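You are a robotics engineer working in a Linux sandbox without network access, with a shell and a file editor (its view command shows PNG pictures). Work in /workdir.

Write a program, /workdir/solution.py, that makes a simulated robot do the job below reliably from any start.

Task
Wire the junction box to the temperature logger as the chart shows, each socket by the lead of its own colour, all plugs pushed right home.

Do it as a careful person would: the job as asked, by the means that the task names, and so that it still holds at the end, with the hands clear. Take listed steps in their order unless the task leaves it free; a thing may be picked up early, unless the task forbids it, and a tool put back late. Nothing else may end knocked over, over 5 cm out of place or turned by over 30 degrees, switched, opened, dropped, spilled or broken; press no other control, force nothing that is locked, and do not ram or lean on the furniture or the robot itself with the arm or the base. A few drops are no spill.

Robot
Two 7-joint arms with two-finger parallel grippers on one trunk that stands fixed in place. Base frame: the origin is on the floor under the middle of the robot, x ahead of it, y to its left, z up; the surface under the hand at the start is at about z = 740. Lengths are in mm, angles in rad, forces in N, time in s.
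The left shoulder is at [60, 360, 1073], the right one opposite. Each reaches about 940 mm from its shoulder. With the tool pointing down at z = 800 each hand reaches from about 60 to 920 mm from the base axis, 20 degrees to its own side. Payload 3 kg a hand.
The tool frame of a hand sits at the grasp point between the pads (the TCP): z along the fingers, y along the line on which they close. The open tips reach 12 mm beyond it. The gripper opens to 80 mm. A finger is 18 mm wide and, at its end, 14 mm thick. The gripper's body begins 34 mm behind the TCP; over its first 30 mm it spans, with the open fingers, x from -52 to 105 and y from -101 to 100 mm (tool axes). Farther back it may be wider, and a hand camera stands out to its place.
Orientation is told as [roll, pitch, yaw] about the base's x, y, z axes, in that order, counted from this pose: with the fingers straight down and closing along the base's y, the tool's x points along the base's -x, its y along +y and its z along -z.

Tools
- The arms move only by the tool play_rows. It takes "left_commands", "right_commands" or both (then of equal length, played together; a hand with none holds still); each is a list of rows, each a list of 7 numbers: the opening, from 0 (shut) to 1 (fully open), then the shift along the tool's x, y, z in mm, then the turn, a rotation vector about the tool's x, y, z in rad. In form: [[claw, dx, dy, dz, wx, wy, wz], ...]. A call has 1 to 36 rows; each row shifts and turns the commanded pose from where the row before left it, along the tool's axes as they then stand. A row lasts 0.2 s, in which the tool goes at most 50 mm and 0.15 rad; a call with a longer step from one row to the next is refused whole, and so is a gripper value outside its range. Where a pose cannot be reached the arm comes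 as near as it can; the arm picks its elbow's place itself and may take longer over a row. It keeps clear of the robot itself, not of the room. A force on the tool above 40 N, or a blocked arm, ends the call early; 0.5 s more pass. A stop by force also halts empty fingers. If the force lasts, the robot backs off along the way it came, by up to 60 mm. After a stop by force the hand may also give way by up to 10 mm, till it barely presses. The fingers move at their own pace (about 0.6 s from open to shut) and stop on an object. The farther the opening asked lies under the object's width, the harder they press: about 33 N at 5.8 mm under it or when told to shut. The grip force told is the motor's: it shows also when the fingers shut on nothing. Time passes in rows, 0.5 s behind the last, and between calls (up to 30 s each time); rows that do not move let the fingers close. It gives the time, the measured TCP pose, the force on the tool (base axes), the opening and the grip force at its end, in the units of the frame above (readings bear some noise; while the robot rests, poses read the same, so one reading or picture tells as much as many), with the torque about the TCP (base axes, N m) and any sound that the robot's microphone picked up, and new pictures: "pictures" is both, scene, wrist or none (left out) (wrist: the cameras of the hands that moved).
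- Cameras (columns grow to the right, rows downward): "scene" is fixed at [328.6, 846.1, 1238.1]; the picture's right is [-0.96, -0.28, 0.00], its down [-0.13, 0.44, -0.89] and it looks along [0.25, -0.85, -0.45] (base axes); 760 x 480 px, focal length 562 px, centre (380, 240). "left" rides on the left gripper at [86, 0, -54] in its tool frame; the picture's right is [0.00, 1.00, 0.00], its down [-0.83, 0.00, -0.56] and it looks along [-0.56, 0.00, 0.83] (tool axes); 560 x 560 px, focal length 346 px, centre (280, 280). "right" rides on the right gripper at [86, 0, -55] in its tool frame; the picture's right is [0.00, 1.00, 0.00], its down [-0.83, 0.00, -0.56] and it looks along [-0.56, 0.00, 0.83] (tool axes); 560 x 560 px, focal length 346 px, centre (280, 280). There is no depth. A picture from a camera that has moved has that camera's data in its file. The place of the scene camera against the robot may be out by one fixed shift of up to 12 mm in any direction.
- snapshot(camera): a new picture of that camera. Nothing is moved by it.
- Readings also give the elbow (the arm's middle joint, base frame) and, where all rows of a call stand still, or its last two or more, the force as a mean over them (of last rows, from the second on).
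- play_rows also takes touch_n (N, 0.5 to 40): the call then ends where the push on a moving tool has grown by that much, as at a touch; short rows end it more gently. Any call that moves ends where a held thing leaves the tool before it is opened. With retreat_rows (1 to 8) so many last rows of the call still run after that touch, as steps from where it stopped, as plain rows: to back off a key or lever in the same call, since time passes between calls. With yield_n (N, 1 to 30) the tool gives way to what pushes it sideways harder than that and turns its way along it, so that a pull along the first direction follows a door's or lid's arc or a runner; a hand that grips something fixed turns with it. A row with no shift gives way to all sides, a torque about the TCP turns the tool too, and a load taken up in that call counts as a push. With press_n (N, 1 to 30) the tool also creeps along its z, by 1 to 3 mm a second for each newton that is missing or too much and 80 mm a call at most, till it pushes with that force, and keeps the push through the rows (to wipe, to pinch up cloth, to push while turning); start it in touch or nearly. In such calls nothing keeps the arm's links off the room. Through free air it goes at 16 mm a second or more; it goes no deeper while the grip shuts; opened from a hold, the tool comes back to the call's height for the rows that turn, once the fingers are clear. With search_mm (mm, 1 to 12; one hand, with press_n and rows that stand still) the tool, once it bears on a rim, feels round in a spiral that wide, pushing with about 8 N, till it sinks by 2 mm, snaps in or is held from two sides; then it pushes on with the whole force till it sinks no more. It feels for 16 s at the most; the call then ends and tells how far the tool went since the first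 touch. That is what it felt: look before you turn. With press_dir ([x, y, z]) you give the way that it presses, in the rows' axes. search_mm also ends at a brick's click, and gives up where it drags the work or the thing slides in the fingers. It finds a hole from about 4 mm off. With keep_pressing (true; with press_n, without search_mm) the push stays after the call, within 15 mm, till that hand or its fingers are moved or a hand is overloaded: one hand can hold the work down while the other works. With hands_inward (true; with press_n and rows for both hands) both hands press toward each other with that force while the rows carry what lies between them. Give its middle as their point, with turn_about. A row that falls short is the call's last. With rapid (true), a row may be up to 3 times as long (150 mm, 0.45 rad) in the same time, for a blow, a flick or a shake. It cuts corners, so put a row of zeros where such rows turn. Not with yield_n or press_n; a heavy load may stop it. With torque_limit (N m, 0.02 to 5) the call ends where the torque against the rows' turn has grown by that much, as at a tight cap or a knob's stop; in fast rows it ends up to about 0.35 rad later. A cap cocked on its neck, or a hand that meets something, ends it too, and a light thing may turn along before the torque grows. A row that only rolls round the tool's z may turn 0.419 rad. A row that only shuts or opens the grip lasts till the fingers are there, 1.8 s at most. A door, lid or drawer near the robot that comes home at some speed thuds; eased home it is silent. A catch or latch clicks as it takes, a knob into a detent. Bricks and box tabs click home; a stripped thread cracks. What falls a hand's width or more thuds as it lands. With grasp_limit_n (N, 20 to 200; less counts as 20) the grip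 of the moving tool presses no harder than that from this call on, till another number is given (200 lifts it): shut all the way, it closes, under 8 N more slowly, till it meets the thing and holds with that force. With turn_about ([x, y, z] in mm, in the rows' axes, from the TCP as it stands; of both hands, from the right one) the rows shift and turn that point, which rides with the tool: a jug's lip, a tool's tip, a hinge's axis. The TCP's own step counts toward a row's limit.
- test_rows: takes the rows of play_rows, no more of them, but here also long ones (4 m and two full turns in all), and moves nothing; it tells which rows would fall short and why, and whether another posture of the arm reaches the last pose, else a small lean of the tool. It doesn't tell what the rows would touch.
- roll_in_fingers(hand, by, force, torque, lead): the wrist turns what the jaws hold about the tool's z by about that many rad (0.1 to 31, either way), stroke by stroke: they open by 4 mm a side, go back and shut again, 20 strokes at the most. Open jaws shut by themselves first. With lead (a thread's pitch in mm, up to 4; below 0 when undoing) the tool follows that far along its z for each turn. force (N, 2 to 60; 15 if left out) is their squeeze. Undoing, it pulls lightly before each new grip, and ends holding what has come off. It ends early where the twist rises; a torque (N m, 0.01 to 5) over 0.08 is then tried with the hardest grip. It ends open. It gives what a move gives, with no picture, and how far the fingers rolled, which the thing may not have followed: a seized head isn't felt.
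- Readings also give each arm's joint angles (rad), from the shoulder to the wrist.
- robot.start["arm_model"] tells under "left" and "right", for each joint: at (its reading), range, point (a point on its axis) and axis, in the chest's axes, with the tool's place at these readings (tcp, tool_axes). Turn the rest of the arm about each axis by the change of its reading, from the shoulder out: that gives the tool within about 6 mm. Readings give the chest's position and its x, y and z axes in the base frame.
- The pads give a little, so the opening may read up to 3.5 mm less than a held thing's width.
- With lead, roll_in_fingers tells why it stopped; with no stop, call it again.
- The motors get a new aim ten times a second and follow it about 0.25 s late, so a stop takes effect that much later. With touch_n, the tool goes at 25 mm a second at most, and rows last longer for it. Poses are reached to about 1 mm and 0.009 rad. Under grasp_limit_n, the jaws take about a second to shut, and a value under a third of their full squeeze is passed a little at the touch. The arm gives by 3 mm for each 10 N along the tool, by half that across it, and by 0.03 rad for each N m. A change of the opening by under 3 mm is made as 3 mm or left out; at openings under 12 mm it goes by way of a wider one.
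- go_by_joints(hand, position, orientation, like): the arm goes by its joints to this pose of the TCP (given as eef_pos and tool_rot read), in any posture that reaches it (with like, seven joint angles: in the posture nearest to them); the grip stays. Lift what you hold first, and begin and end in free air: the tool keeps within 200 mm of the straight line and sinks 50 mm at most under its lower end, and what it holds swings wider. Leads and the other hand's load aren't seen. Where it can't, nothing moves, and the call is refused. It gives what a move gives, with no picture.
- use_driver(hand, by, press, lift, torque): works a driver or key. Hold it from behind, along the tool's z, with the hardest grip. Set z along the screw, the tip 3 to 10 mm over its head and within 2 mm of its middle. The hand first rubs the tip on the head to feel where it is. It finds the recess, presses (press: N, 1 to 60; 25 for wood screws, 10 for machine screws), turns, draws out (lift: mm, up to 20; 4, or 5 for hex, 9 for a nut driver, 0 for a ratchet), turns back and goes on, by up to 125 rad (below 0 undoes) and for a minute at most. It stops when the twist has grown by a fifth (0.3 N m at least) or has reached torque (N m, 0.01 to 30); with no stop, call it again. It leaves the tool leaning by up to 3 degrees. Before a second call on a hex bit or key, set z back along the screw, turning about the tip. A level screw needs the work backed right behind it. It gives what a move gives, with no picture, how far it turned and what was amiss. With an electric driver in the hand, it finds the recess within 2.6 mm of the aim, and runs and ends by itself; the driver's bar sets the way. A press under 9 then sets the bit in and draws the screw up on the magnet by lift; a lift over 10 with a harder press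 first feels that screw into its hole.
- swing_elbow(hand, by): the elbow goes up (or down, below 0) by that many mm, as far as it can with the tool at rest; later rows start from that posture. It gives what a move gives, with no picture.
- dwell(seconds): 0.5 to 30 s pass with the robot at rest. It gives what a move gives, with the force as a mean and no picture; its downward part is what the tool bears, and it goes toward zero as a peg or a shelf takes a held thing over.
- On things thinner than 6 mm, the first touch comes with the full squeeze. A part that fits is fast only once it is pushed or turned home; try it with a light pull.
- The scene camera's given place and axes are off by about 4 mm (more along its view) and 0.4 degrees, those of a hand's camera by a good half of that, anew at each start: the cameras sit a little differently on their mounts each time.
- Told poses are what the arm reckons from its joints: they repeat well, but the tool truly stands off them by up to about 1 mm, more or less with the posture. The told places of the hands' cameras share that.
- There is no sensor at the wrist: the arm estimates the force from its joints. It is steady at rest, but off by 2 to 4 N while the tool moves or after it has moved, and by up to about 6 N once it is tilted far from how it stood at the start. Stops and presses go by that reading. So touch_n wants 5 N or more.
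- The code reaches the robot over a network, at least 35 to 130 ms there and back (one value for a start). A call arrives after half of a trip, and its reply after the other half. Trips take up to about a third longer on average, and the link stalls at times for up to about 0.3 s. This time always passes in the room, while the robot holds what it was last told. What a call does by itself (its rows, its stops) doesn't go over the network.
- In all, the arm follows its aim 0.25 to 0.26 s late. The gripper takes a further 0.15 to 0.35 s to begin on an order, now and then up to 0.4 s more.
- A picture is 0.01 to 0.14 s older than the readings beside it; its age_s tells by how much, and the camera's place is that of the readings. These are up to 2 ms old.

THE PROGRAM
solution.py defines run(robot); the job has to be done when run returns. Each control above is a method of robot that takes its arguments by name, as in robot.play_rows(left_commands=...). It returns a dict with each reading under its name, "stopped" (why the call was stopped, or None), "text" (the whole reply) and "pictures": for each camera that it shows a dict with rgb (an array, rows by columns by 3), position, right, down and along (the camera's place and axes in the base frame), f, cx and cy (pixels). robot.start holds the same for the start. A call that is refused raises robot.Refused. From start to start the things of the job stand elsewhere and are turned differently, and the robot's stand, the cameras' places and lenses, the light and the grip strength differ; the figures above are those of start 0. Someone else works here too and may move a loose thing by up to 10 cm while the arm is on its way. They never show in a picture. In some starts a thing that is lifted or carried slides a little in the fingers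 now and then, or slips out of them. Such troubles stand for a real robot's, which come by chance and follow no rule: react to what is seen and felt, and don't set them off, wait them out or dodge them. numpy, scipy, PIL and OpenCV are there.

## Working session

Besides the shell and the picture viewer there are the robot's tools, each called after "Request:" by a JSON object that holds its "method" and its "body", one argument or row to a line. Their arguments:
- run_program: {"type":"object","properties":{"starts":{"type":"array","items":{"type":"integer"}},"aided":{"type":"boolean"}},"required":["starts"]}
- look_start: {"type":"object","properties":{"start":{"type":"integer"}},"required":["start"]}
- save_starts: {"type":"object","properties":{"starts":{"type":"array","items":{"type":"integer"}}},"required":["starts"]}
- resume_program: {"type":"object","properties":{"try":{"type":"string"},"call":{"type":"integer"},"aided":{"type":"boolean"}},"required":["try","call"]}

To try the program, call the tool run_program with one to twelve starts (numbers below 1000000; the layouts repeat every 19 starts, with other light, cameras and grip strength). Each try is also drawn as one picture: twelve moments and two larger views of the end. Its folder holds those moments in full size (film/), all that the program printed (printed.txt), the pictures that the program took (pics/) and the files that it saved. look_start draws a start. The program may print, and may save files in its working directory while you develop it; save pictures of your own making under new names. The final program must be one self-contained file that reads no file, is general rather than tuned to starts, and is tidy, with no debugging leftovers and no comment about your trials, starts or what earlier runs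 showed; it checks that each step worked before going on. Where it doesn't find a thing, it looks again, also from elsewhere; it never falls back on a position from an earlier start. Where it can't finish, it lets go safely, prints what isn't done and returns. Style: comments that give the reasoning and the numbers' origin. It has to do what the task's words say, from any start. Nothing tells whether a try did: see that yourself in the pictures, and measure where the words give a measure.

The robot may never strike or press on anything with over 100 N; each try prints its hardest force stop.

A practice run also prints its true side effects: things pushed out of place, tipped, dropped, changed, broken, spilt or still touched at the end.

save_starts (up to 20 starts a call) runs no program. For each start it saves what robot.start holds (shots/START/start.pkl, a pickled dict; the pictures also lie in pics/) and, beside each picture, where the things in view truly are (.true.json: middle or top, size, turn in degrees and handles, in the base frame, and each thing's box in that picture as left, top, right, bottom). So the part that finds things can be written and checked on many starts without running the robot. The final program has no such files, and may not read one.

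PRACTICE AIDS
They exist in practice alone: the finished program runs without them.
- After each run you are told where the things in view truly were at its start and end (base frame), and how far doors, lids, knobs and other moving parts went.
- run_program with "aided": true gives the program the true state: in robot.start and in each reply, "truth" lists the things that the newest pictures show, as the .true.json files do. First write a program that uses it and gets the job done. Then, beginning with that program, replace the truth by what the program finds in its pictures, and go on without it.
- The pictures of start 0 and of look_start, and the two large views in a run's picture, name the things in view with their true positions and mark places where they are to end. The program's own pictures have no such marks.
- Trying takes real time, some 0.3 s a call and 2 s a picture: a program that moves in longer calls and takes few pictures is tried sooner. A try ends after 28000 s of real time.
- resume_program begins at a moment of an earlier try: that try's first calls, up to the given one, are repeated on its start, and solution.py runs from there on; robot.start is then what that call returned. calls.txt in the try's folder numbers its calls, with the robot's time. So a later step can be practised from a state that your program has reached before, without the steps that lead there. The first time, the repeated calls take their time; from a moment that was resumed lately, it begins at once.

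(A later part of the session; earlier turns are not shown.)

View /workdir/v/a.png

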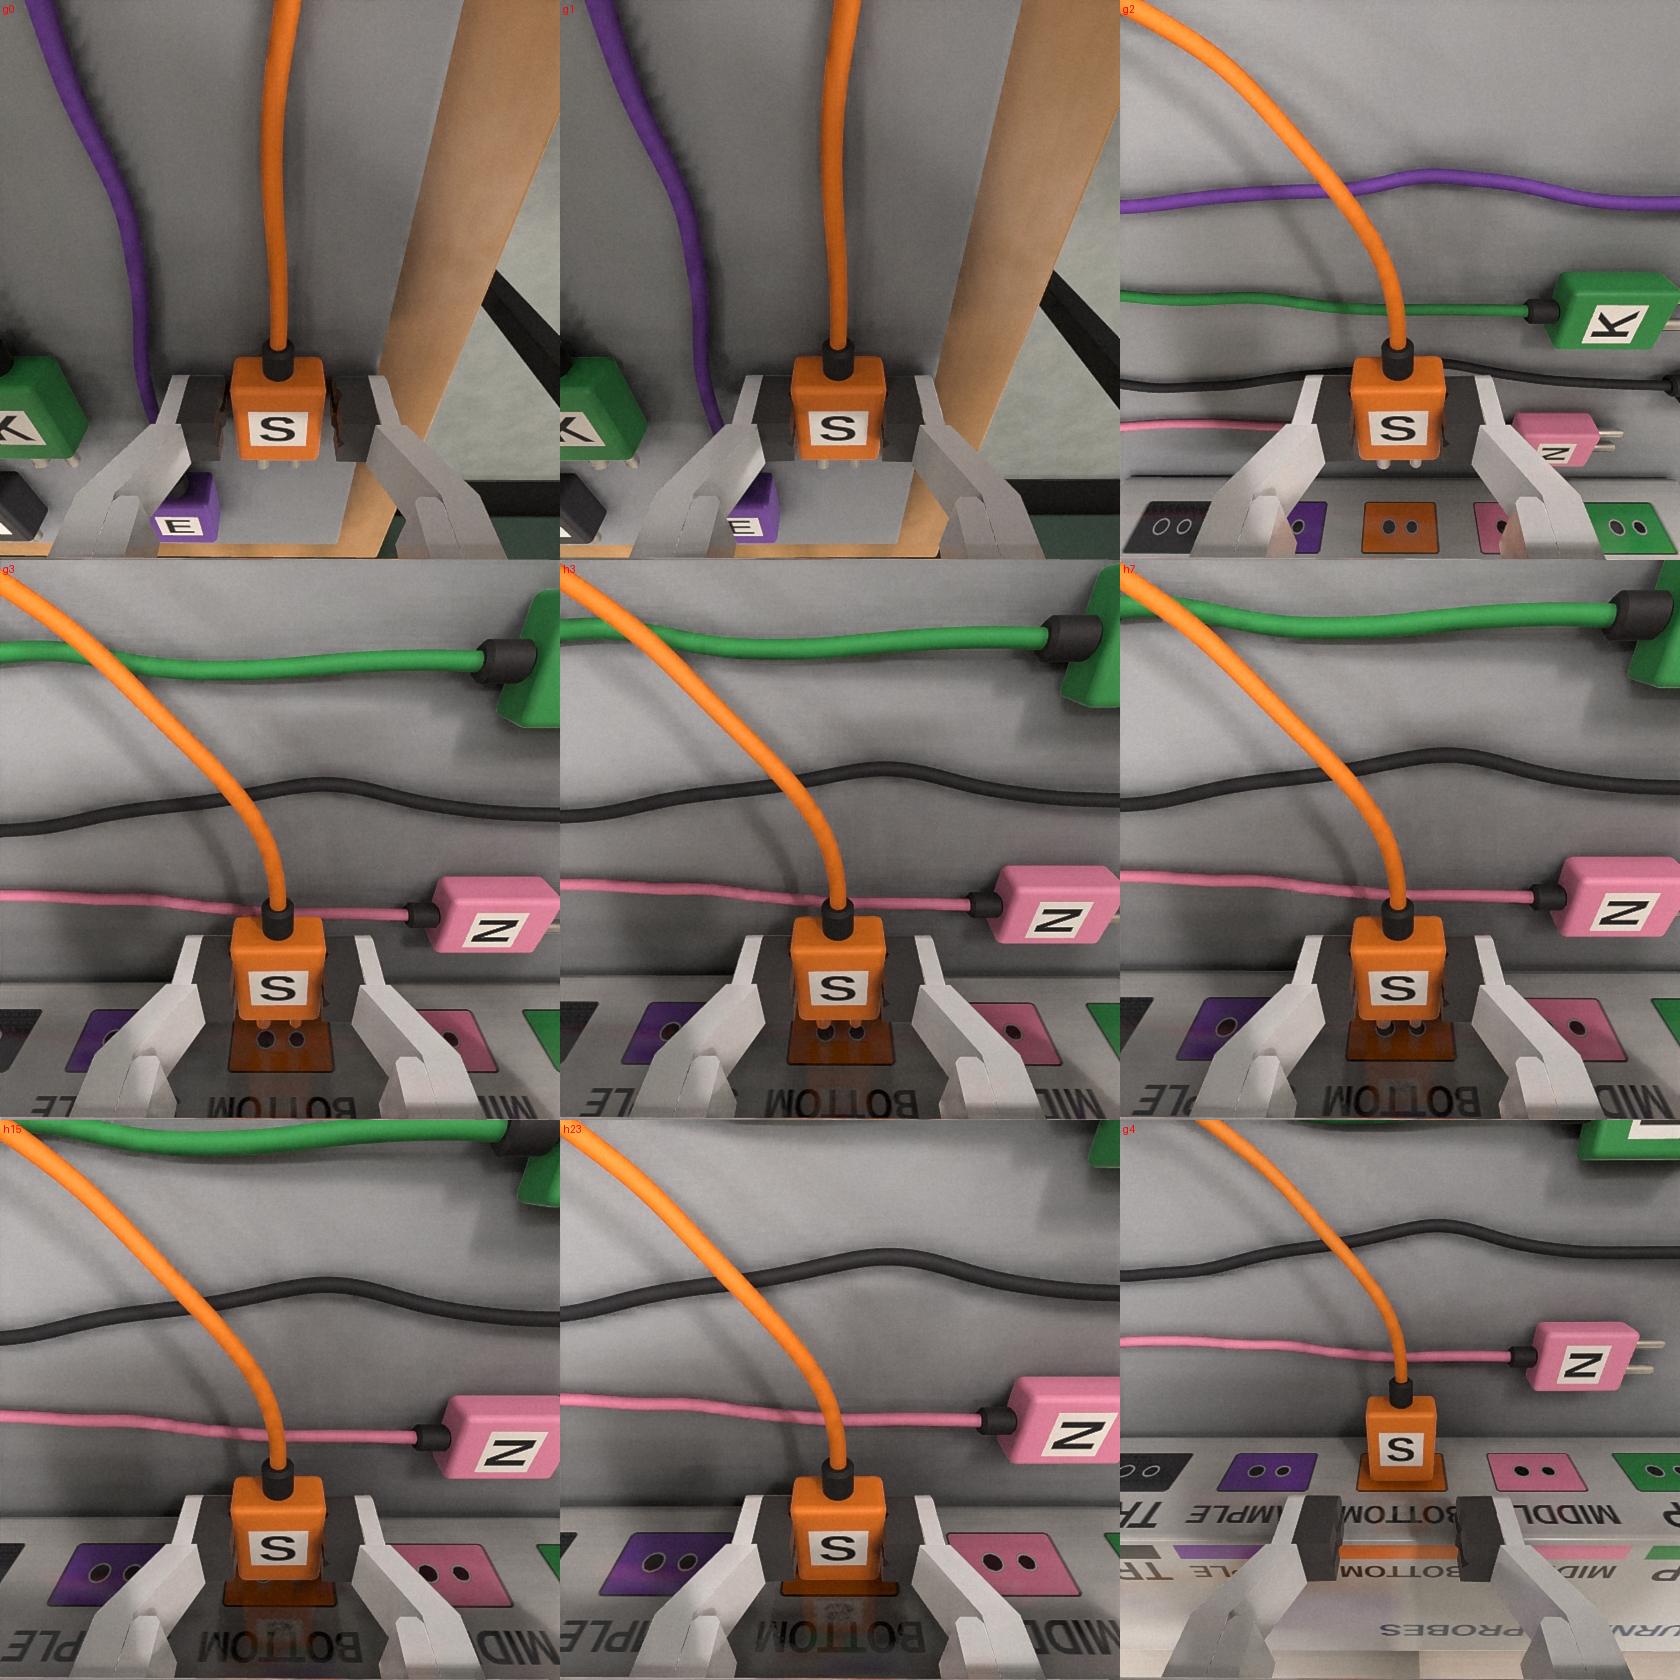

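View /workdir/runs/003_start17/film.png

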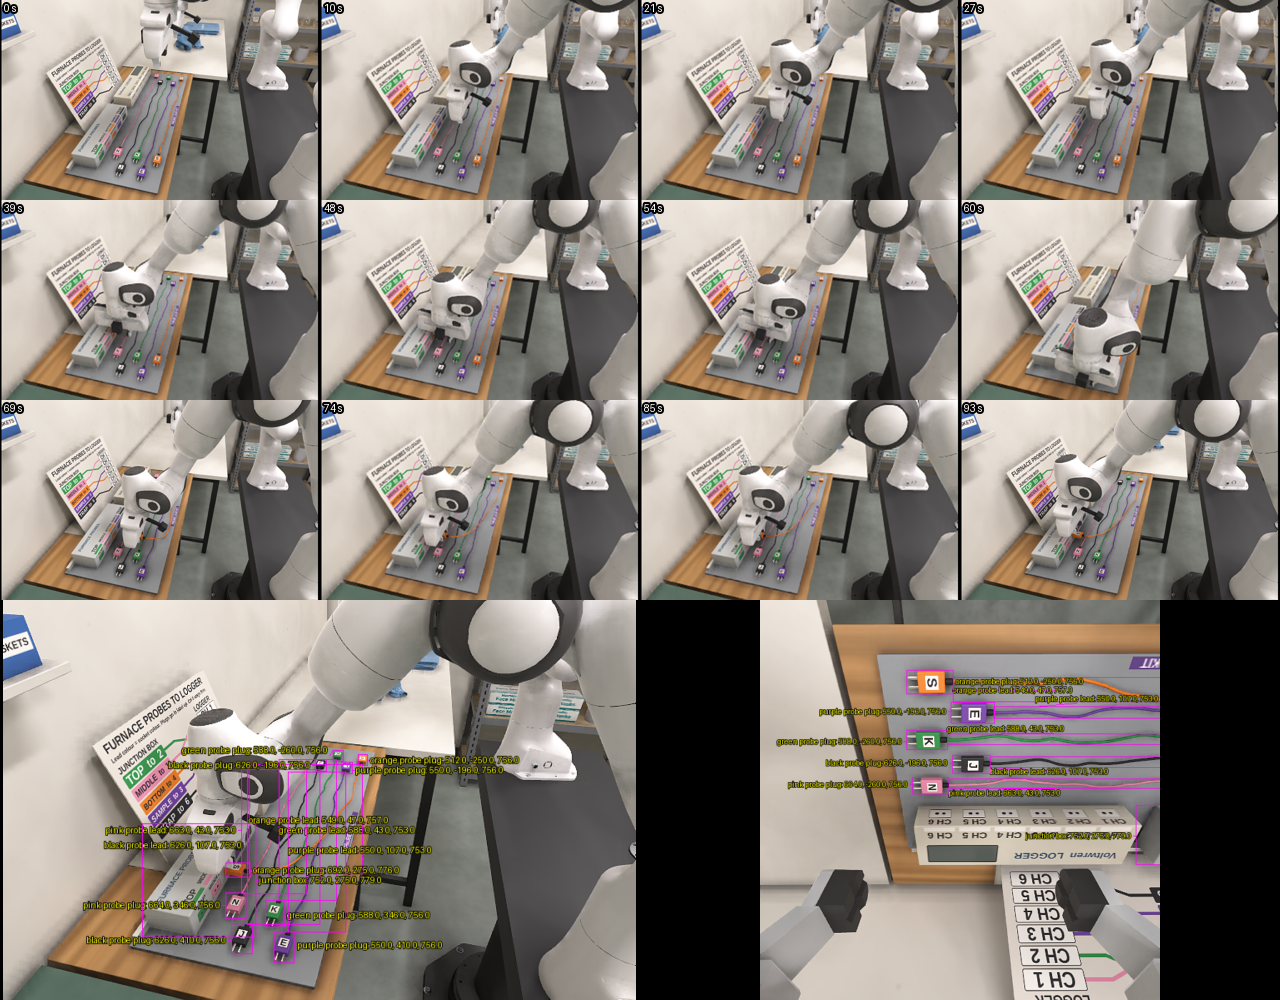

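```bash
cd /workdir; cat > lib1.py <<'E'
import numpy as np, pickle, json
from scipy.spatial.transform import Rotation as Rot
np.set_printoptions(precision=2,suppress=True,linewidth=200)
R0=np.diag([-1.,1.,-1.])
Z=np.array([0,0,1.])
def rpy2R(rpy): return Rot.from_euler('xyz',rpy).as_matrix()@R0
def rz(a): return Rot.from_euler('z',a,degrees=True).as_matrix()
def ori(yaw=0,lean=0,roll=0):
    return rz(yaw)@Rot.from_euler('x',roll,degrees=True).as_matrix()@Rot.from_euler('y',-lean,degrees=True).as_matrix()@R0
TR={}
def note(r):
    t=r.get('truth')
    if not t: return
    seen={}
    for x in t: seen.setdefault(x['name'],[]).append(x)
    for n,v in seen.items():
        if 'plug' in n and len(v)==1 and n in TR and len(TR[n])==2:
            k=int(np.argmin([np.linalg.norm(np.array(o['centre'])-v[0]['centre']) for o in TR[n]]));TR[n][k]=v[0]
        else: TR[n]=v
class H:
    def __init__(s,robot,side):
        s.r=robot;s.side=side;s.last=robot.start;s.grip=min(1.0,robot.start[side+'_grip_width']/80)
        s.cp,s.cR,s.n=s.p,s.R,1
        s.sh=np.array([60,360 if side=='left' else -360,1073.])
    @property
    def p(s): return np.array(s.last[s.side+'_eef_pos'],float)
    @property
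    def R(s): return rpy2R(s.last[s.side+'_tool_rot'])
    @property
    def F(s): return np.array(s.last[s.side+'_ft_force'],float)
    @property
    def w(s): return s.last[s.side+'_grip_width']
    def stretch(s,p,R):
        d=p-207*R[:,2]-s.sh;a=d@R[:,2]
        return np.hypot(a,np.sqrt(d@d-a*a)-88)
    def play(s,rows,**k):
        s.last=s.r.play_rows(**{s.side+'_commands':[[float(v) for v in r] for r in rows]},**k)
        return s.last
    def go(s,*way,step=40,turn=0.12,tag='',free=True,**k):
        rows=[];p0,Rc=s.cp,s.cR
        for p,R in way:
            p=np.array(p,float);R=Rc if R is None else R
            rv=Rot.from_matrix(Rc.T@R).as_rotvec()
            n=int(max(1,np.ceil(np.linalg.norm(p-p0)/step),np.ceil(np.linalg.norm(rv)/turn)))
            for i in range(n):
                rows.append([s.grip,*(Rc.T@(p-p0)/n),*(rv/n)])
                Rc=Rc@Rot.from_rotvec(rv/n).as_matrix()
            p0=p
        while rows:
            r=s.play(rows[:36],**k);rows=rows[36:]
            if r['stopped']:break
        s.cp,s.cR=p,R
        if r['stopped']: s.cp,s.n=s.p,1
        elif free:
            s.n+=1
            s.cp=s.cp+(s.p-s.cp)/min(s.n,8)
            s.cR=Rot.from_rotvec(Rot.from_matrix(s.R@s.cR.T).as_rotvec()/min(s.n,8)).as_matrix()@s.cR
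        extra=[l for l in r['text'].split('\n') if not l.startswith(('left','right','time_s','chest','stopped in'))]
        print(' ',tag,s.side,'goal',p,'err',s.p-p,'rot',np.degrees(Rot.from_matrix(s.R@R.T).as_rotvec()),'F',s.F,'w',s.w,'str %.0f'%s.stretch(p,R),'t',r['time_s'],(r['stopped'] or '')[:70],extra or '')
        return r
    def open(s,mm,**k):
        s.grip=mm/80
        r=s.play([[s.grip,0,0,0,0,0,0]],**k);print('  grip',mm,s.w,r[s.side+'_gripper_force'],s.F,s.p);return r
    def snap(s,name,cam=None):
        cam=cam or s.side
        r=s.r.snapshot(camera=cam);note(r)
        d=dict(r['pictures'][cam]);d['p']=s.p;d['R']=s.R;d['truth']=r.get('truth');d['w']=s.w;d['side']=cam
        pickle.dump(d,open(name+'.pkl','wb'))
        return d
E
cat > e3.py <<'E'
def plug(c,end):
    t=TR[c+' probe plug'][end]
    yaw=(t['yaw']+90+180)%360-180
    return np.array(t['centre'])-2.5*rz(yaw)[:,0],yaw,t
def box(n):
    t=TR[n][0];return np.array(t['centre']),t['yaw']+90
def sock(n,k,N):
    c,yaw=box(n);p=c+rz(yaw)@[-45,((N-1)/2-k)*55,0];p[2]=775;return p,yaw
J=['green','pink','orange','purple','black'];CH=dict(green=2,pink=1,orange=4,purple=3,black=6)
def park(h):
    sg=1 if h.side=='left' else -1
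    h.go((np.r_[h.cp[:2],900],None),([480,sg*480,950],ori()),tag='park')
def pick(h,c,end,lean,name):
    p,yaw,t=plug(c,end)
    s,by=sock('junction box',0,5);d=(s-p)@rz(by)[:,0]
    roll=0
    if abs(np.sin(np.radians(yaw-by)))>0.7 and d<112:
        for roll in np.arange(0,15,0.5):
            r=np.radians(roll)
            if (46-(2 if lean else 0))/np.cos(r)+(d+30)*np.tan(r)>59.2:break
        roll*=-np.sign(yaw-by)
    R=ori(yaw,lean,roll)
    h.grip=32/80
    def g(p):
        q=p-2.5*rz(yaw)[:,0]
        low=max((R@[sx*9,sy*30,12])[2]*-1 for sx in(-1,1) for sy in(-1,1))
        q[2]=756.5;return q+(-R[:,2])*(750+low-756.5)/-R[2,2]
    h.go((np.r_[h.cp[:2],max(h.cp[2],840)],None),(g(p)+[0,0,70],R),tag='over');h.snap(name+'_over')
    p,yaw,t=plug(c,end);R=ori(yaw,lean,roll)
    h.go((g(p)+[0,0,22],R),tag='hover');h.snap(name+'_hover')
    p,yaw,t=plug(c,end);print('  plug',t['centre'],t['yaw'],t['tilt'],'roll',roll,'d',d);R=ori(yaw,lean,roll)
    h.go((g(p)+[0,0,3],R),step=8,tag='down')
    h.go((g(p)-[0,0,4],R),step=1,touch_n=5,tag='touch',free=False)
    h.open(0)
    h.go((np.r_[h.cp[:2],h.cp[2]+33],None),step=10,tag='lift');h.snap(name+'_lift')
    p,yaw,t=plug(c,end);print('  held',t,h.R.T@(p-h.p))
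def held(h,c,end):
    p,yaw,t=plug(c,end);return h.R.T@(p-h.p)
def insert(h,c,end,target,lean,name):
    s,by=target();R=ori(by,lean);ex=rz(by)[:,0]
    off=held(h,c,end)
    h.go((s-ex*(31.75+25)+[0,0,18]-R@off,R),step=20,tag='carry');h.snap(name+'_carry')
    s,by=target();off=(off+held(h,c,end))/2
    h.go((s-ex*(31.75+12)-R@off,R),step=10,tag='pre');h.snap(name+'_pre')
    off=(2*off+held(h,c,end))/3;print('  held',plug(c,end)[2],off)
    h.go((s-ex*(31.75+2)-R@off,R),step=10,tag='mouth')
    for d in (5,10,14,17,20,23):
        h.go((s-ex*(31.75-d)-R@off,R),step=2,tag='push%d'%d,free=False)
        if np.linalg.norm(h.F)>28:break
    h.snap(name+'_in')
    h.go((h.p,R),tag='relax',free=False)
    h.open(33)
    h.go((h.cp+[0,0,45]-10*ex,None),step=15,tag='up');h.snap(name+'_done')
    print('  END',plug(c,end)[2],'home',s-14*ex)
def run(robot):
    note(robot.start)
    L=H(robot,'left');Rr=H(robot,'right')
    for h,ys in ((Rr,(-150,)),(L,(330,))):
        for y in ys: h.go(([560,y,960],ori()));h.snap('survey_'+h.side)
    park(Rr);L.go(([640,100,1000],ori(0,25)));L.snap('chart');park(L)
    for c in ('pink','black','green','purple','orange'):
        for end in (1,0):
            name=c+str(end);print(name)
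            target=(lambda:sock('junction box',J.index(c),5)) if end==0 else (lambda:sock('temperature logger',CH[c]-1,6))
            h=(L,Rr)[end]
            for lean in (0,8,14):
                if h.stretch(target()[0]+[-20,0,7],ori(0,lean))<690:break
            pick(h,c,end,lean,name)
            if h.w<15: print('LOST');park(h);continue
            insert(h,c,end,target,lean,name)
            park(h)
        L.snap('scene_'+c,'scene')
E
cat lib1.py e3.py > solution.py
```

```text
(no output)
```

Request:
{"method": "run_program", "body": {
  "starts": [15],
  "aided": true
}}

```text
start 15: the program ran to its end; ended at 278 s after 238 calls; force stops 9, the hardest at 51 N; side effects: none; picture: runs/004_start15/film.png
truly, at the start (base frame, mm): green probe lead middle [588.0, 43.0, 753.0]; green probe plug middle [588.0, 346.0, 756.0], turned 0.0 degrees; green probe plug middle [588.0, -260.0, 756.0], turned -180.0 degrees; pink probe lead middle [663.0, 43.0, 753.0]; pink probe plug middle [664.0, 346.0, 756.0], turned 0.0 degrees; pink probe plug middle [664.0, -260.0, 756.0], turned -180.0 degrees; orange probe lead middle [511.0, 43.0, 753.0]; orange probe plug middle [512.0, 346.0, 756.0], turned 0.0 degrees; orange probe plug middle [512.0, -260.0, 756.0], turned -180.0 degrees; purple probe lead middle [550.0, 107.0, 753.0]; purple probe plug middle [550.0, 410.0, 756.0], turned 0.0 degrees; purple probe plug middle [550.0, -196.0, 756.0], turned -180.0 degrees; black probe lead middle [626.0, 107.0, 753.0]; black probe plug middle [626.0, 410.0, 756.0], turned 0.0 degrees; black probe plug middle [626.0, -196.0, 756.0], turned -180.0 degrees; temperature logger middle [752.0, -107.0, 779.0], turned -90.0 degrees
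truly, at the end (base frame, mm): green probe lead middle [619.0, 80.0, 756.0]; green probe plug middle [607.0, 355.0, 756.0], turned -4.0 degrees; green probe plug middle [708.0, -25.0, 776.0], turned -91.0 degrees; pink probe lead middle [593.0, 109.0, 754.0]; pink probe plug middle [704.0, 336.0, 756.0], turned -63.0 degrees; pink probe plug middle [695.0, 20.0, 756.0], turned -48.0 degrees; orange probe lead middle [585.0, 72.0, 762.0]; orange probe plug middle [716.0, 274.0, 776.0], turned -91.0 degrees; orange probe plug middle [701.0, -134.0, 776.0], turned -93.0 degrees; purple probe lead middle [570.0, 84.0, 759.0]; purple probe plug middle [714.0, 219.0, 776.0], turned -91.0 degrees; purple probe plug middle [707.0, -80.0, 776.0], turned -92.0 degrees; black probe lead middle [644.0, 103.0, 753.0]; black probe plug middle [668.0, 380.0, 756.0], turned -34.0 degrees; black probe plug middle [636.0, -193.0, 756.0], turned 179.0 degrees; junction box middle [776.0, 273.0, 779.0], turned -91.0 degrees
  5.6 ]
  carry left goal [673.68 274.69 798.6 ] err [ 0.02  0.91 -0.  ] rot [-0.29 -0.17  0.48] F [-0.8 -1.1  1.5] w 24.3 str 536 t 263.2  ['stops so far: 9, the hardest at 51 N']
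  pre left goal [686.58 274.79 780.6 ] err [-0.28 -0.19 -0.  ] rot [-0.   -0.11 -0.03] F [-2.4 -2.7  0.8] w 24.3 str 551 t 264.5  ['stops so far: 9, the hardest at 51 N']
  held {'name': 'orange probe plug', 'centre': [690.0, 275.0, 775.0], 'size': [25.0, 13.0, 58.0], 'yaw': -90.0, 'tilt': 91, 'foot_top_z': [768.0, 782.0]} [-0.85 -0.01  5.6 ]
  mouth left goal [696.41 274.4  780.6 ] err [ 0.29 -0.5   0.2 ] rot [-0.   -0.11 -0.03] F [-2.  -2.3  0.5] w 24.3 str 561 t 265.3  ['stops so far: 9, the hardest at 51 N']
  push5 left goal [703.41 274.28 780.6 ] err [-1.51 -0.28  0.7 ] rot [ 0.11 -0.12 -0.03] F [-5.1 -2.3  1.3] w 24.3 str 568 t 266.6  ['stops so far: 9, the hardest at 51 N']
  push10 left goal [708.41 274.19 780.6 ] err [-1.81 -0.29  0.7 ] rot [ 0.11 -0.   -0.03] F [-8.7 -1.8  1.5] w 24.3 str 572 t 267.8  ['stops so far: 9, the hardest at 51 N']
  push14 left goal [712.41 274.12 780.6 ] err [-4.11 -0.22  1.  ] rot [0.12 0.11 0.03] F [-15.3  -1.1   4.6] w 24.3 str 576 t 269.0  ['stops so far: 9, the hardest at 51 N']
  push17 left goal [715.41 274.07 780.6 ] err [-3.51 -0.17  0.8 ] rot [ 0.06  0.06 -0.2 ] F [-13.3  -1.5   4. ] w 24.3 str 579 t 269.9  ['heard: snap', 'stops so far: 9, the hardest at 51 N']
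  push20 left goal [718.41 274.02 780.6 ] err [-6.41 -0.02  0.8 ] rot [ 0.12  0.23 -0.32] F [-20.9  -0.5   6.1] w 24.3 str 582 t 270.9  ['stops so far: 9, the hardest at 51 N']
  push23 left goal [721.41 273.97 780.6 ] err [-9.21  0.13  0.9 ] rot [ 0.24  0.4  -0.2 ] F [-31.7   1.1   9. ] w 24.3 str 585 t 271.8  ['stops so far: 9, the hardest at 51 N']
  relax left goal [712.2 274.1 781.5] err [-0.1 -0.1 -0.2] rot [ 0.12  0.11 -0.09] F [-1.4 -1.9 -1.7] w 24.3 str 576 t 272.7  ['stops so far: 9, the hardest at 51 N']
  grip 33 33.3 0.1 [-0.5 -1.5  0.4] [712.4 274.3 782.6]
  up left goal [702.2  274.27 826.5 ] err [0.2  0.43 0.1 ] rot [ 0.11 -0.   -0.09] F [-0.6 -0.7 -1.9] w 33.3 str 561 t 275.2  ['stops so far: 9, the hardest at 51 N']
  END {'name': 'orange probe plug', 'centre': [716.0, 274.0, 776.0], 'size': [25.0, 13.0, 58.0], 'yaw': -91.0, 'tilt': 90, 'foot_top_z': [769.0, 783.0]} home [717.01 274.03 775.  ]
  park left goal [480. 480. 950.] err [-0.3 -1.   0.1] rot [ 0.17 -0.23 -0.29] F [ 0.3 -1.9  1.1] w 33.3 str 359 t 277.9  ['stops so far: 9, the hardest at 51 N']
```

```bash
cd /workdir; cat runs/004*/printed.txt | head -120 | cut -c1-250
```

```text
   right goal [ 560. -150.  960.] err [-0.2  0.1  0.1] rot [0. 0. 0.] F [ 0.5  0.2 -0.1] w 80.0 str 464 t 1.2  
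   left goal [560. 330. 960.] err [-0.4  0.5  0.1] rot [-0.11  0.11  0.  ] F [-2.2 -0.5  0.2] w 80.0 str 423 t 2.6  
  park right goal [ 480. -480.  950.] err [-0.6 -1.1  0.4] rot [ 0.17 -0.11  0.11] F [-0.2  0.   0.3] w 80.0 str 359 t 5.4  
   left goal [ 640.  100. 1000.] err [ 0.3 -1.5 -0.5] rot [0.1  0.02 0.05] F [-0.9  1.3 -1.8] w 80.0 str 482 t 7.5  
  park left goal [480. 480. 950.] err [-0.4  0.9 -0.1] rot [-0.17 -0.17 -0.29] F [-1.4 -2.1  0.9] w 80.0 str 359 t 10.9  
pink1
  over right goal [ 662.14 -255.    837.03] err [-0.14 -0.1  -0.03] rot [-0.11  0.09 -0.01] F [-1.  -0.3 -0.4] w 31.9 str 491 t 15.5  
  hover right goal [ 662.14 -255.    789.03] err [ 0.26 -0.1   0.47] rot [-0.11  0.09 -0.01] F [-0.5  1.1  0.3] w 31.9 str 498 t 16.5  
  plug [664.0, -260.0, 756.0] -180.0 90 roll 10.0 d 43.0
  down right goal [ 662.14 -255.    770.03] err [ 0.26 -0.4  -0.13] rot [-0.11  0.09 -0.01] F [0.9 0.5 0.7] w 31.9 str 502 t 17.7  
  touch right goal [ 662.14 -255.    763.03] err [ 0.06 -0.4   4.17] rot [-0.11  0.2  -0.01] F [0.5 0.4 0.6] w 31.9 str 504 t 19.6 stopped in row 7 (right hand): the force on the tool changed by as muc 
  grip 0 25.0 33.2 [0.6 0.6 0.3] [ 662.2 -255.4  767.1]
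  lift right goal [ 662.2 -255.4  800.2] err [ 0.1  0.3 -0.5] rot [-0.11  0.09 -0.01] F [ 1.   1.  -0.6] w 25.0 str 496 t 22.2  
  held {'name': 'pink probe plug', 'centre': [664.0, -260.0, 789.0], 'size': [25.0, 13.0, 58.0], 'yaw': -180.0, 'tilt': 90, 'foot_top_z': [783.0, 796.0]} [-2.38 -0.17 10.84]
  carry right goal [647.87  30.67 803.84] err [-0.27  0.33  1.06] rot [ 0.11 -0.4  -0.4 ] F [-1.2 -0.3 -0.8] w 25.0 str 621 t 25.8  
  pre right goal [661.15  31.07 785.87] err [ 0.15 -0.57  0.63] rot [ 0.11 -0.23  0.11] F [-0.1  0.6  0.7] w 25.0 str 634 t 27.0  
  held {'name': 'pink probe plug', 'centre': [666.0, 30.0, 776.0], 'size': [25.0, 13.0, 58.0], 'yaw': -90.0, 'tilt': 90, 'foot_top_z': [767.0, 784.0]} [-2.12 -0.55 10.75]
  mouth right goal [671.13  31.05 785.75] err [-0.13  0.25  0.35] rot [ 0.11 -0.23  0.11] F [-0.4  0.9  0.4] w 25.0 str 643 t 27.8  
  push5 right goal [678.13  31.05 785.75] err [-2.83  0.15  0.45] rot [-0.17  0.29  0.  ] F [-11.2  -2.7   2.8] w 24.8 str 648 t 29.2  
  push10 right goal [683.13  31.05 785.75] err [-7.03  0.15  0.35] rot [-0.29  0.57 -0.11] F [-23.3  -8.    6.5] w 24.4 str 653 t 30.4  
  push14 right goal [687.13  31.05 785.75] err [-5.83  0.65  0.55] rot [-0.23  0.57  0.  ] F [-19.6  -3.2   5.9] w 24.3 str 656 t 31.3  
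  push17 right goal [690.13  31.05 785.75] err [-8.73  0.75  0.45] rot [-0.23  0.69  0.  ] F [-28.   -6.1   8.2] w 24.3 str 659 t 32.3  
  relax right goal [681.4  31.8 786.2] err [ 0.1 -0.1  0.1] rot [0.   0.   0.11] F [-1.3  0.1  0.6] w 24.3 str 652 t 33.1  
  grip 33 33.3 0.0 [-0.9  0.4  0.7] [681.5  31.7 786.3]
  up right goal [671.4  31.8 831.2] err [ 0.   0.3 -0.4] rot [0.   0.   0.11] F [ 0.3 -0.3 -0.7] w 33.3 str 639 t 35.6  
  END {'name': 'pink probe plug', 'centre': [682.0, 27.0, 756.0], 'size': [25.0, 13.0, 58.0], 'yaw': -67.0, 'tilt': 90, 'foot_top_z': [750.0, 763.0]} home [693.   30.5 775. ]
  park right goal [ 480. -480.  950.] err [ 0.  -0.7  0.3] rot [ 0.06 -0.06  0.23] F [ 0.3  0.6 -0.6] w 33.3 str 359 t 39.4  
pink0
  over left goal [664.45 343.85 837.27] err [ 0.55 -0.15 -0.67] rot [-0.01  0.13 -0.  ] F [-0.5 -1.1 -0.8] w 32.0 str 483 t 43.8  
  hover left goal [664.45 343.85 789.27] err [ 0.85  0.05 -0.87] rot [-0.    0.01 -0.18] F [-1.7 -0.6  0.5] w 32.0 str 490 t 44.8  
  plug [666.0, 349.0, 756.0] 5.0 90 roll -10.5 d 40.78211064313086
  down left goal [664.45 343.85 770.27] err [ 0.35 -0.35 -0.17] rot [-0.    0.01 -0.18] F [-1.3  0.7 -0.5] w 32.0 str 494 t 46.0  
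  touch left goal [664.45 343.85 763.27] err [ 0.45 -0.45  4.23] rot [-0.    0.01 -0.18] F [-1.3  0.5 -0.2] w 32.0 str 496 t 47.8 stopped in row 6 (left hand): the force on the tool changed by as much 
  grip 0 25.0 33.4 [-1.5  0.4 -0.2] [664.9 343.4 767.5]
  lift left goal [664.9 343.4 800.5] err [-0.7 -0.3 -0.2] rot [-0.01  0.13 -0.18] F [ 0.1  1.  -1.4] w 25.0 str 489 t 50.3  
  held {'name': 'pink probe plug', 'centre': [665.0, 348.0, 789.0], 'size': [25.0, 13.0, 58.0], 'yaw': 5.0, 'tilt': 90, 'foot_top_z': [783.0, 796.0]} [-2.32  0.84 11.33]
  carry left goal [650.93 330.16 804.33] err [-0.33  0.74 -0.03] rot [ 0.12 -0.17  0.29] F [-2.  -1.8 -1. ] w 25.0 str 507 t 53.7  
  pre left goal [663.66 330.57 786.32] err [ 0.04 -0.67 -0.42] rot [ 0.11 -0.17 -0.11] F [-1.1 -0.8  2. ] w 25.0 str 522 t 54.9  
  held {'name': 'pink probe plug', 'centre': [669.0, 330.0, 775.0], 'size': [25.0, 13.0, 58.0], 'yaw': -90.0, 'tilt': 90, 'foot_top_z': [766.0, 784.0]} [-2.65  0.31 11.18]
  mouth left goal [673.6  330.69 786.18] err [-0.4   0.01 -0.48] rot [ 0.11 -0.06 -0.11] F [-2.1 -0.8  0.5] w 25.0 str 532 t 55.8  
  push5 left goal [680.6  330.69 786.18] err [-2.9   0.31 -0.08] rot [ 0.06  0.17 -0.23] F [-13.3  -1.1   3.4] w 24.7 str 539 t 57.1  
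  push10 left goal [685.6  330.69 786.18] err [-7.    0.31 -0.68] rot [-0.23  0.8   0.  ] F [-21.6   1.1   4.7] w 24.4 str 544 t 58.3  
  push14 left goal [689.6  330.69 786.18] err [-6.4   0.31 -1.48] rot [-0.23  0.8   0.  ] F [-20.4   0.5   3.8] w 24.3 str 548 t 59.2  
  push17 left goal [692.6  330.69 786.18] err [-5.7   0.71 -1.38] rot [-0.29  0.57  0.  ] F [-17.5  -0.2   3.1] w 24.2 str 551 t 60.2  
  push20 left goal [695.6  330.69 786.18] err [-3.9   1.21 -1.38] rot [-0.29  0.57  0.12] F [-14.4  -0.1   2.6] w 24.2 str 554 t 61.1  
  push23 left goal [698.6  330.69 786.18] err [-6.9   1.21 -1.28] rot [-0.29  0.69  0.  ] F [-23.   -0.4   5.2] w 24.2 str 557 t 62.1  
  relax left goal [691.7 331.9 784.9] err [-0.2  0.  -0.2] rot [-0.23  0.11  0.  ] F [-2.9 -1.6 -0.3] w 24.2 str 550 t 62.9  
  grip 33 33.1 0.0 [-2.  -1.5  0.7] [691.5 331.9 784.7]
  up left goal [681.7 331.9 829.9] err [ 0.2  0.6 -0.1] rot [-0.23  0.11 -0.11] F [-0.4 -1.4 -0.6] w 33.1 str 536 t 65.4  
  END {'name': 'pink probe plug', 'centre': [693.0, 339.0, 756.0], 'size': [25.0, 13.0, 58.0], 'yaw': -77.0, 'tilt': 90, 'foot_top_z': [750.0, 763.0]} home [696. 331. 775.]
  park left goal [480. 480. 950.] err [ 0.4 -0.2 -1.1] rot [-0.29  0.   -0.11] F [-0.7 -2.2 -0.2] w 33.1 str 359 t 67.9  
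black1
  over right goal [ 633.89 -188.    835.57] err [ 0.01 -0.2  -0.07] rot [-0.29  0.01  0.1 ] F [1.3 0.3 0. ] w 33.3 str 489 t 71.5  
  hover right goal [ 633.89 -188.    787.57] err [-0.39 -0.3   0.63] rot [-0.17  0.01  0.1 ] F [-0.6  0.1  0.3] w 33.3 str 496 t 72.5  
  plug [635.0, -193.0, 756.0] -180.0 90 roll 7.0 d 78.82089575121358
  down right goal [ 633.89 -188.    768.57] err [-0.29 -0.4   0.13] rot [-0.29  0.01  0.1 ] F [-0.9  0.2 -0.6] w 33.3 str 500 t 73.7  
  touch right goal [ 633.89 -188.    761.57] err [ 0.01 -0.1   4.33] rot [-0.17  0.12  0.1 ] F [-1.8  0.  -0.3] w 33.4 str 501 t 75.7 stopped in row 7 (right hand): the force on the tool changed by as muc 
  grip 0 24.7 32.8 [-1.3  0.1 -0.4] [ 633.9 -188.1  766. ]
  lift right goal [ 633.9 -188.1  798.9] err [-1.   0.1 -0.1] rot [-0.17  0.01  0.1 ] F [-0.4  0.7 -1.2] w 0.0 str 494 t 78.1 stopped in row 4 (right hand): the held thing left the tool; the comma 
  held {'name': 'black probe plug', 'centre': [634.0, -193.0, 756.0], 'size': [25.0, 13.0, 58.0], 'yaw': -180.0, 'tilt': 90, 'foot_top_z': [750.0, 763.0]} [-2.37 -4.12 42.62]
LOST
  park right goal [ 480. -480.  950.] err [0.6 0.1 0.8] rot [-0.29 -0.12  0.23] F [-0.3  0.1 -2. ] w 0.0 str 359 t 82.1  
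black0
  over left goal [639.82 408.04 835.32] err [ 0.58 -0.24 -0.02] rot [-0.17  0.09  0.18] F [-1.  -0.1 -0.1] w 33.1 str 473 t 85.4  
  hover left goal [639.82 408.04 787.32] err [ 0.48 -0.44  0.08] rot [-0.17  0.15 -0.11] F [-1.2 -1.7 -0.6] w 33.1 str 480 t 86.5  
  plug [641.0, 413.0, 756.0] -2.0 90 roll -6.5 d 83.39796788126908
  down left goal [639.82 408.04 768.32] err [ 0.58 -0.84 -1.02] rot [-0.17  0.15 -0.11] F [-0.9 -1.4  0. ] w 33.1 str 484 t 87.7  
  touch left goal [639.82 408.04 761.32] err [ 0.78 -0.74  4.38] rot [-0.17  0.15 -0.11] F [-0.6 -1.5  0.2] w 33.1 str 485 t 89.4 stopped in row 6 (left hand): the force on the tool changed by as much 
  grip 0 24.7 32.8 [-0.6 -1.2  0.1] [640.6 407.3 765.6]
  lift left goal [640.6 407.3 798.7] err [-1.1 -0.1 -0.2] rot [-0.17  0.15 -0.11] F [-0.4 -2.3 -1.8] w 24.7 str 478 t 91.9  
  held {'name': 'black probe plug', 'centre': [641.0, 413.0, 789.0], 'size': [25.0, 13.0, 58.0], 'yaw': -2.0, 'tilt': 90, 'foot_top_z': [783.0, 796.0]} [-3.38 -0.23  9.57]
  carry left goal [659.97 169.08 802.57] err [-13.37 154.12  -2.57] rot [-3.39 -2.93 57.43] F [-0.5 -0.7  0.3] w 0.0 str 545 t 93.4 stopped in row 5 (left hand): the held thing left the tool; the comman 
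  pre left goal [649.24 156.61 801.36] err [ 65.16 126.59   4.84] rot [-2.06 -1.85 58.39] F [-6.   0.7  2.1] w 0.0 str 539 t 96.3 stopped in row 11 (left hand): the force on the tool passed its limit  ['stops so far: 1, the hardest at 44 N']
  held {'name': 'black probe plug', 'centre': [668.0, 379.0, 756.0], 'size': [25.0, 13.0, 58.0], 'yaw': -34.0, 'tilt': 90, 'foot_top_z': [750.0, 763.0]} [-35.48  39.27  33.12]
  mouth left goal [650.18 129.75 808.12] err [ 64.42 152.55  -1.82] rot [-0.82 -1.13 59.49] F [-4.4  0.9  2.2] w 0.0 str 549 t 97.8 stopped in row 3 (left hand): the force on the tool passed its limit a ['stops so far: 2, the hardest at 46 N']
  push5 left goal [657.18 129.63 808.12] err [ 57.82 151.97  -1.62] rot [-0.   -0.48 60.7 ] F [-6.   0.   1.6] w 0.0 str 555 t 100.3 stopped in row 10 (left hand): the force on the tool passed its limit  ['stops so far: 3, the hardest at 46 N']
  push10 left goal [662.18 129.54 808.12] err [ 52.72 151.06  -1.52] rot [ 0.59  0.06 61.62] F [-6.1  1.3  2.4] w 0.0 str 560 t 102.8 stopped in row 9 (left hand): the force on the tool passed its limit a ['stops so far: 4, the hardest at 46 N']
  push14 left goal [666.18 129.47 808.12] err [ 48.72 150.73  -1.42] rot [ 1.09  0.64 62.82] F [-6.7  1.5  2.5] w 0.0 str 564 t 105.1 stopped in row 9 (left hand): the force on the tool passed its limit a ['stops so far: 5, the hardest at 46 N']
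  push17 left goal [669.18 129.42 808.12] err [ 45.82 150.48  -1.32] rot [ 1.35  0.8  63.51] F [-8.3  1.6  2.9] w 0.0 str 566 t 107.1 stopped in row 8 (left hand): the force on the tool passed its limit a ['stops so far: 6, the hardest at 46 N']
  push20 left goal [672.18 129.37 808.12] err [ 42.92 150.33  -1.12] rot [ 1.85  1.26 64.42] F [-8.6  1.1  3.6] w 0.0 str 569 t 109.0 stopped in row 7 (left hand): the force on the tool passed its limit a ['stops so far: 7, the hardest at 46 N']
  push23 left goal [675.18 129.31 808.12] err [ 39.92 150.19  -1.12] rot [ 2.2   1.5  65.22] F [-8.5  0.6  3.8] w 0.0 str 572 t 111.0 stopped in row 8 (left hand): the force on the tool passed its limit a ['stops so far: 8, the hardest at 46 N']
  relax left goal [715.1 279.5 807. ] err [0.  0.1 0. ] rot [ 2.24  1.44 65.1 ] F [-7.   0.6  4. ] w 0.0 str 575 t 111.8  ['stops so far: 8, the hardest at 46 N']
  grip 33 15.9 0.1 [ 0.2 -0.6  2.3] [705.6 284.6 809.1]
  up left goal [705.1  279.67 852.  ] err [-1.3  -5.17 -0.9 ] rot [ 2.92  1.95 65.38] F [ 0.4 -1.2 -1.8] w 32.8 str 562 t 115.1  ['stops so far: 9, the hardest at 51 N']
  END {'name': 'black probe plug', 'centre': [668.0, 379.0, 756.0], 'size': [25.0, 13.0, 58.0], 'yaw': -34.0, 'tilt': 90, 'foot_top_z': [750.0, 763.0]} home [706.09 168.05 775.  ]
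  park left goal [480. 480. 950.] err [ -71.4 -158.1    8.3] rot [ 1.28  1.22 32.7 ] F [-0.1 -0.8  0.4] w 32.8 str 359 t 118.6  ['stops so far: 9, the hardest at 51 N']
green1
  over right goal [ 598. -253.  832.] err [ 0.1 -1.4  0.1] rot [-0.17  0.12 -0.41] F [-1.   0.4  0.3] w 32.0 str 462 t 122.6  ['stops so far: 9, the hardest at 51 N']
  hover right goal [ 598. -253.  784.] err [ 0.9 -0.9  0.4] rot [-0.11  0.   -0.18] F [-1.9  0.2 -0.9] w 32.0 str 468 t 123.6  ['stops so far: 9, the hardest at 51 N']
  plug [598.0, -258.0, 756.0] 180.0 90 roll 0 d 123.74929293573328
  down right goal [ 598. -253.  765.] err [ 0.7 -0.4  0.6] rot [-0.11  0.   -0.18] F [-0.2  0.8 -0.2] w 32.0 str 471 t 124.9  ['stops so far: 9, the hardest at 51 N']
  touch right goal [ 598. -253.  758.] err [ 0.4 -0.4  4.3] rot [-0.11  0.   -0.18] F [ 0.   1.4 -0.5] w 32.0 str 473 t 126.8 stopped in row 7 (right hand): the force on the tool changed by as muc ['stops so far: 9, the hardest at 51 N']
  grip 0 24.4 32.6 [-0.1  1.3 -0.4] [ 598.5 -253.4  762.3]
  lift right goal [ 598.4 -253.4  795.3] err [-0.4  0.6  0.1] rot [-0.11  0.   -0.18] F [-0.8  0.5  0.2] w 24.4 str 466 t 129.3  ['stops so far: 9, the hardest at 51 N']
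  held {'name': 'green probe plug', 'centre': [598.0, -257.0, 790.0], 'size': [25.0, 13.0, 58.0], 'yaw': 179.0, 'tilt': 90, 'foot_top_z': [783.0, 796.0]} [-1.69  0.05  5.4 ]
  carry right goal [665.5  -22.99 798.4 ] err [ 0.1  -0.31 -1.8 ] rot [-0.29 -0.1  -0.12] F [-0.2 -0.5 -0.2] w 24.4 str 609 t 132.5  ['stops so far: 9, the hardest at 51 N']
  pre right goal [678.89 -23.18 780.5 ] err [-0.39 -0.32 -0.8 ] rot [-0.23 -0.11 -0.12] F [-0.2 -0.6 -0.1] w 24.4 str 623 t 133.7  ['stops so far: 9, the hardest at 51 N']
  held {'name': 'green probe plug', 'centre': [682.0, -24.0, 774.0], 'size': [25.0, 13.0, 58.0], 'yaw': -93.0, 'tilt': 90, 'foot_top_z': [768.0, 781.0]} [-1.2  -0.26  5.57]
  mouth right goal [688.98 -23.5  780.57] err [-0.58 -0.4  -0.87] rot [-0.18 -0.11 -0.23] F [-1.2  0.6  0.3] w 24.4 str 631 t 134.8  ['stops so far: 9, the hardest at 51 N']
  push5 right goal [695.98 -23.75 780.57] err [-4.68  0.15  0.03] rot [-0.29  0.01  0.28] F [-17.2  -4.2   6.4] w 24.4 str 637 t 136.1  ['stops so far: 9, the hardest at 51 N']
  push10 right goal [700.98 -23.92 780.57] err [-2.28 -0.48  0.13] rot [-0.11  0.    0.22] F [-10.5  -3.1   2.5] w 24.4 str 641 t 137.3  ['stops so far: 9, the hardest at 51 N']
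  push14 right goal [704.97 -24.06 780.57] err [-4.77 -0.44  0.43] rot [-0.17  0.12 -0.01] F [-17.7  -4.9   5.2] w 24.3 str 645 t 138.2  ['stops so far: 9, the hardest at 51 N']
  push17 right goal [707.97 -24.17 780.57] err [-3.87 -0.53  0.23] rot [-0.23  0.12  0.28] F [-14.   -4.1   4.7] w 24.3 str 647 t 139.2  ['heard: snap', 'stops so far: 9, the hardest at 51 N']
  push20 right goal [710.97 -24.27 780.57] err [-6.77 -0.33  0.33] rot [-0.27  0.41  0.4 ] F [-25.3  -7.5   8.4] w 24.3 str 650 t 140.1  ['stops so far: 9, the hardest at 51 N']
  push23 right goal [713.97 -24.38 780.57] err [-9.57 -0.22  0.43] rot [-0.27  0.64  0.34] F [-32.1  -9.   10.3] w 24.3 str 653 t 141.1  ['stops so far: 9, the hardest at 51 N']
  relax right goal [704.4 -24.6 781. ] err [-0.2 -0.2 -0.3] rot [0.  0.  0.4] F [-3.  -1.   1.4] w 24.3 str 644 t 141.9  ['stops so far: 9, the hardest at 51 N']
  grip 33 33.3 0.0 [-1.1 -1.   0.1] [704.  -24.9 780.3]
  up right goal [694.41 -24.25 826.  ] err [ 0.09 -0.25 -1.4 ] rot [0.  0.  0.4] F [-0.3  0.2 -0.4] w 33.3 str 631 t 144.4  ['stops so far: 9, the hardest at 51 N']
  END {'name': 'green probe plug', 'centre': [708.0, -25.0, 776.0], 'size': [25.0, 13.0, 58.0], 'yaw': -91.0, 'tilt': 91, 'foot_top_z': [769.0, 783.0]} home [709.92 -24.49 775.  ]
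  park right goal [ 480. -480.  950.] err [ 1.2 -0.9 -0.8] rot [-0.11 -0.    0.4 ] F [ 0.2 -0.9 -0.8] w 33.3 str 359 t 148.2  ['stops so far: 9, the hardest at 51 N']
green0
  over left goal [611.65 343.01 832.  ] err [-30.35 -39.31   2.  ] rot [ 0.73  0.67 21.89] F [-0.3 -1.1  1. ] w 32.8 str 465 t 152.0  ['stops so far: 9, the hardest at 51 N']
  hover left goal [611.65 343.01 784.  ] err [-26.05 -28.21   1.3 ] rot [ 0.51  0.84 16.33] F [-1.  -1.2  1.1] w 32.8 str 471 t 153.1  ['stops so far: 9, the hardest at 51 N']
  plug [612.0, 348.0, 756.0] -4.0 90 roll 0 d 120.41479237905172
  down left goal [611.65 343.01 765.  ] err [-20.95 -22.21   9.8 ] rot [ 0.66 -0.66 13.29] F [-2.2 -2.6 19.3] w 32.2 str 475 t 154.4  ['stops so far: 9, the hardest at 51 N']
  touch left goal [611.65 343.01 758.  ] err [-20.45 -21.81  17.  ] rot [ 0.6  -0.61 12.72] F [ 0.3 -0.4  0.8] w 32.8 str 476 t 155.5 stopped in row 3 (left hand): the force on the tool changed by as much ['stops so far: 9, the hardest at 51 N']
  grip 0 0.0 25.7 [ 0.3 -0.7 -0.1] [591.2 321.2 774.9]
  lift left goal [591.2 321.2 808. ] err [ 0.1 -0.2 -1.2] rot [ 0.59 -0.49 12.72] F [-0.3 -1.3 -2.3] w 0.0 str 448 t 158.2  ['stops so far: 9, the hardest at 51 N']
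  held {'name': 'green probe plug', 'centre': [607.0, 355.0, 756.0], 'size': [25.0, 13.0, 58.0], 'yaw': -4.0, 'tilt': 90, 'foot_top_z': [750.0, 763.0]} [-28.28 -19.66  51.26]
LOST
```

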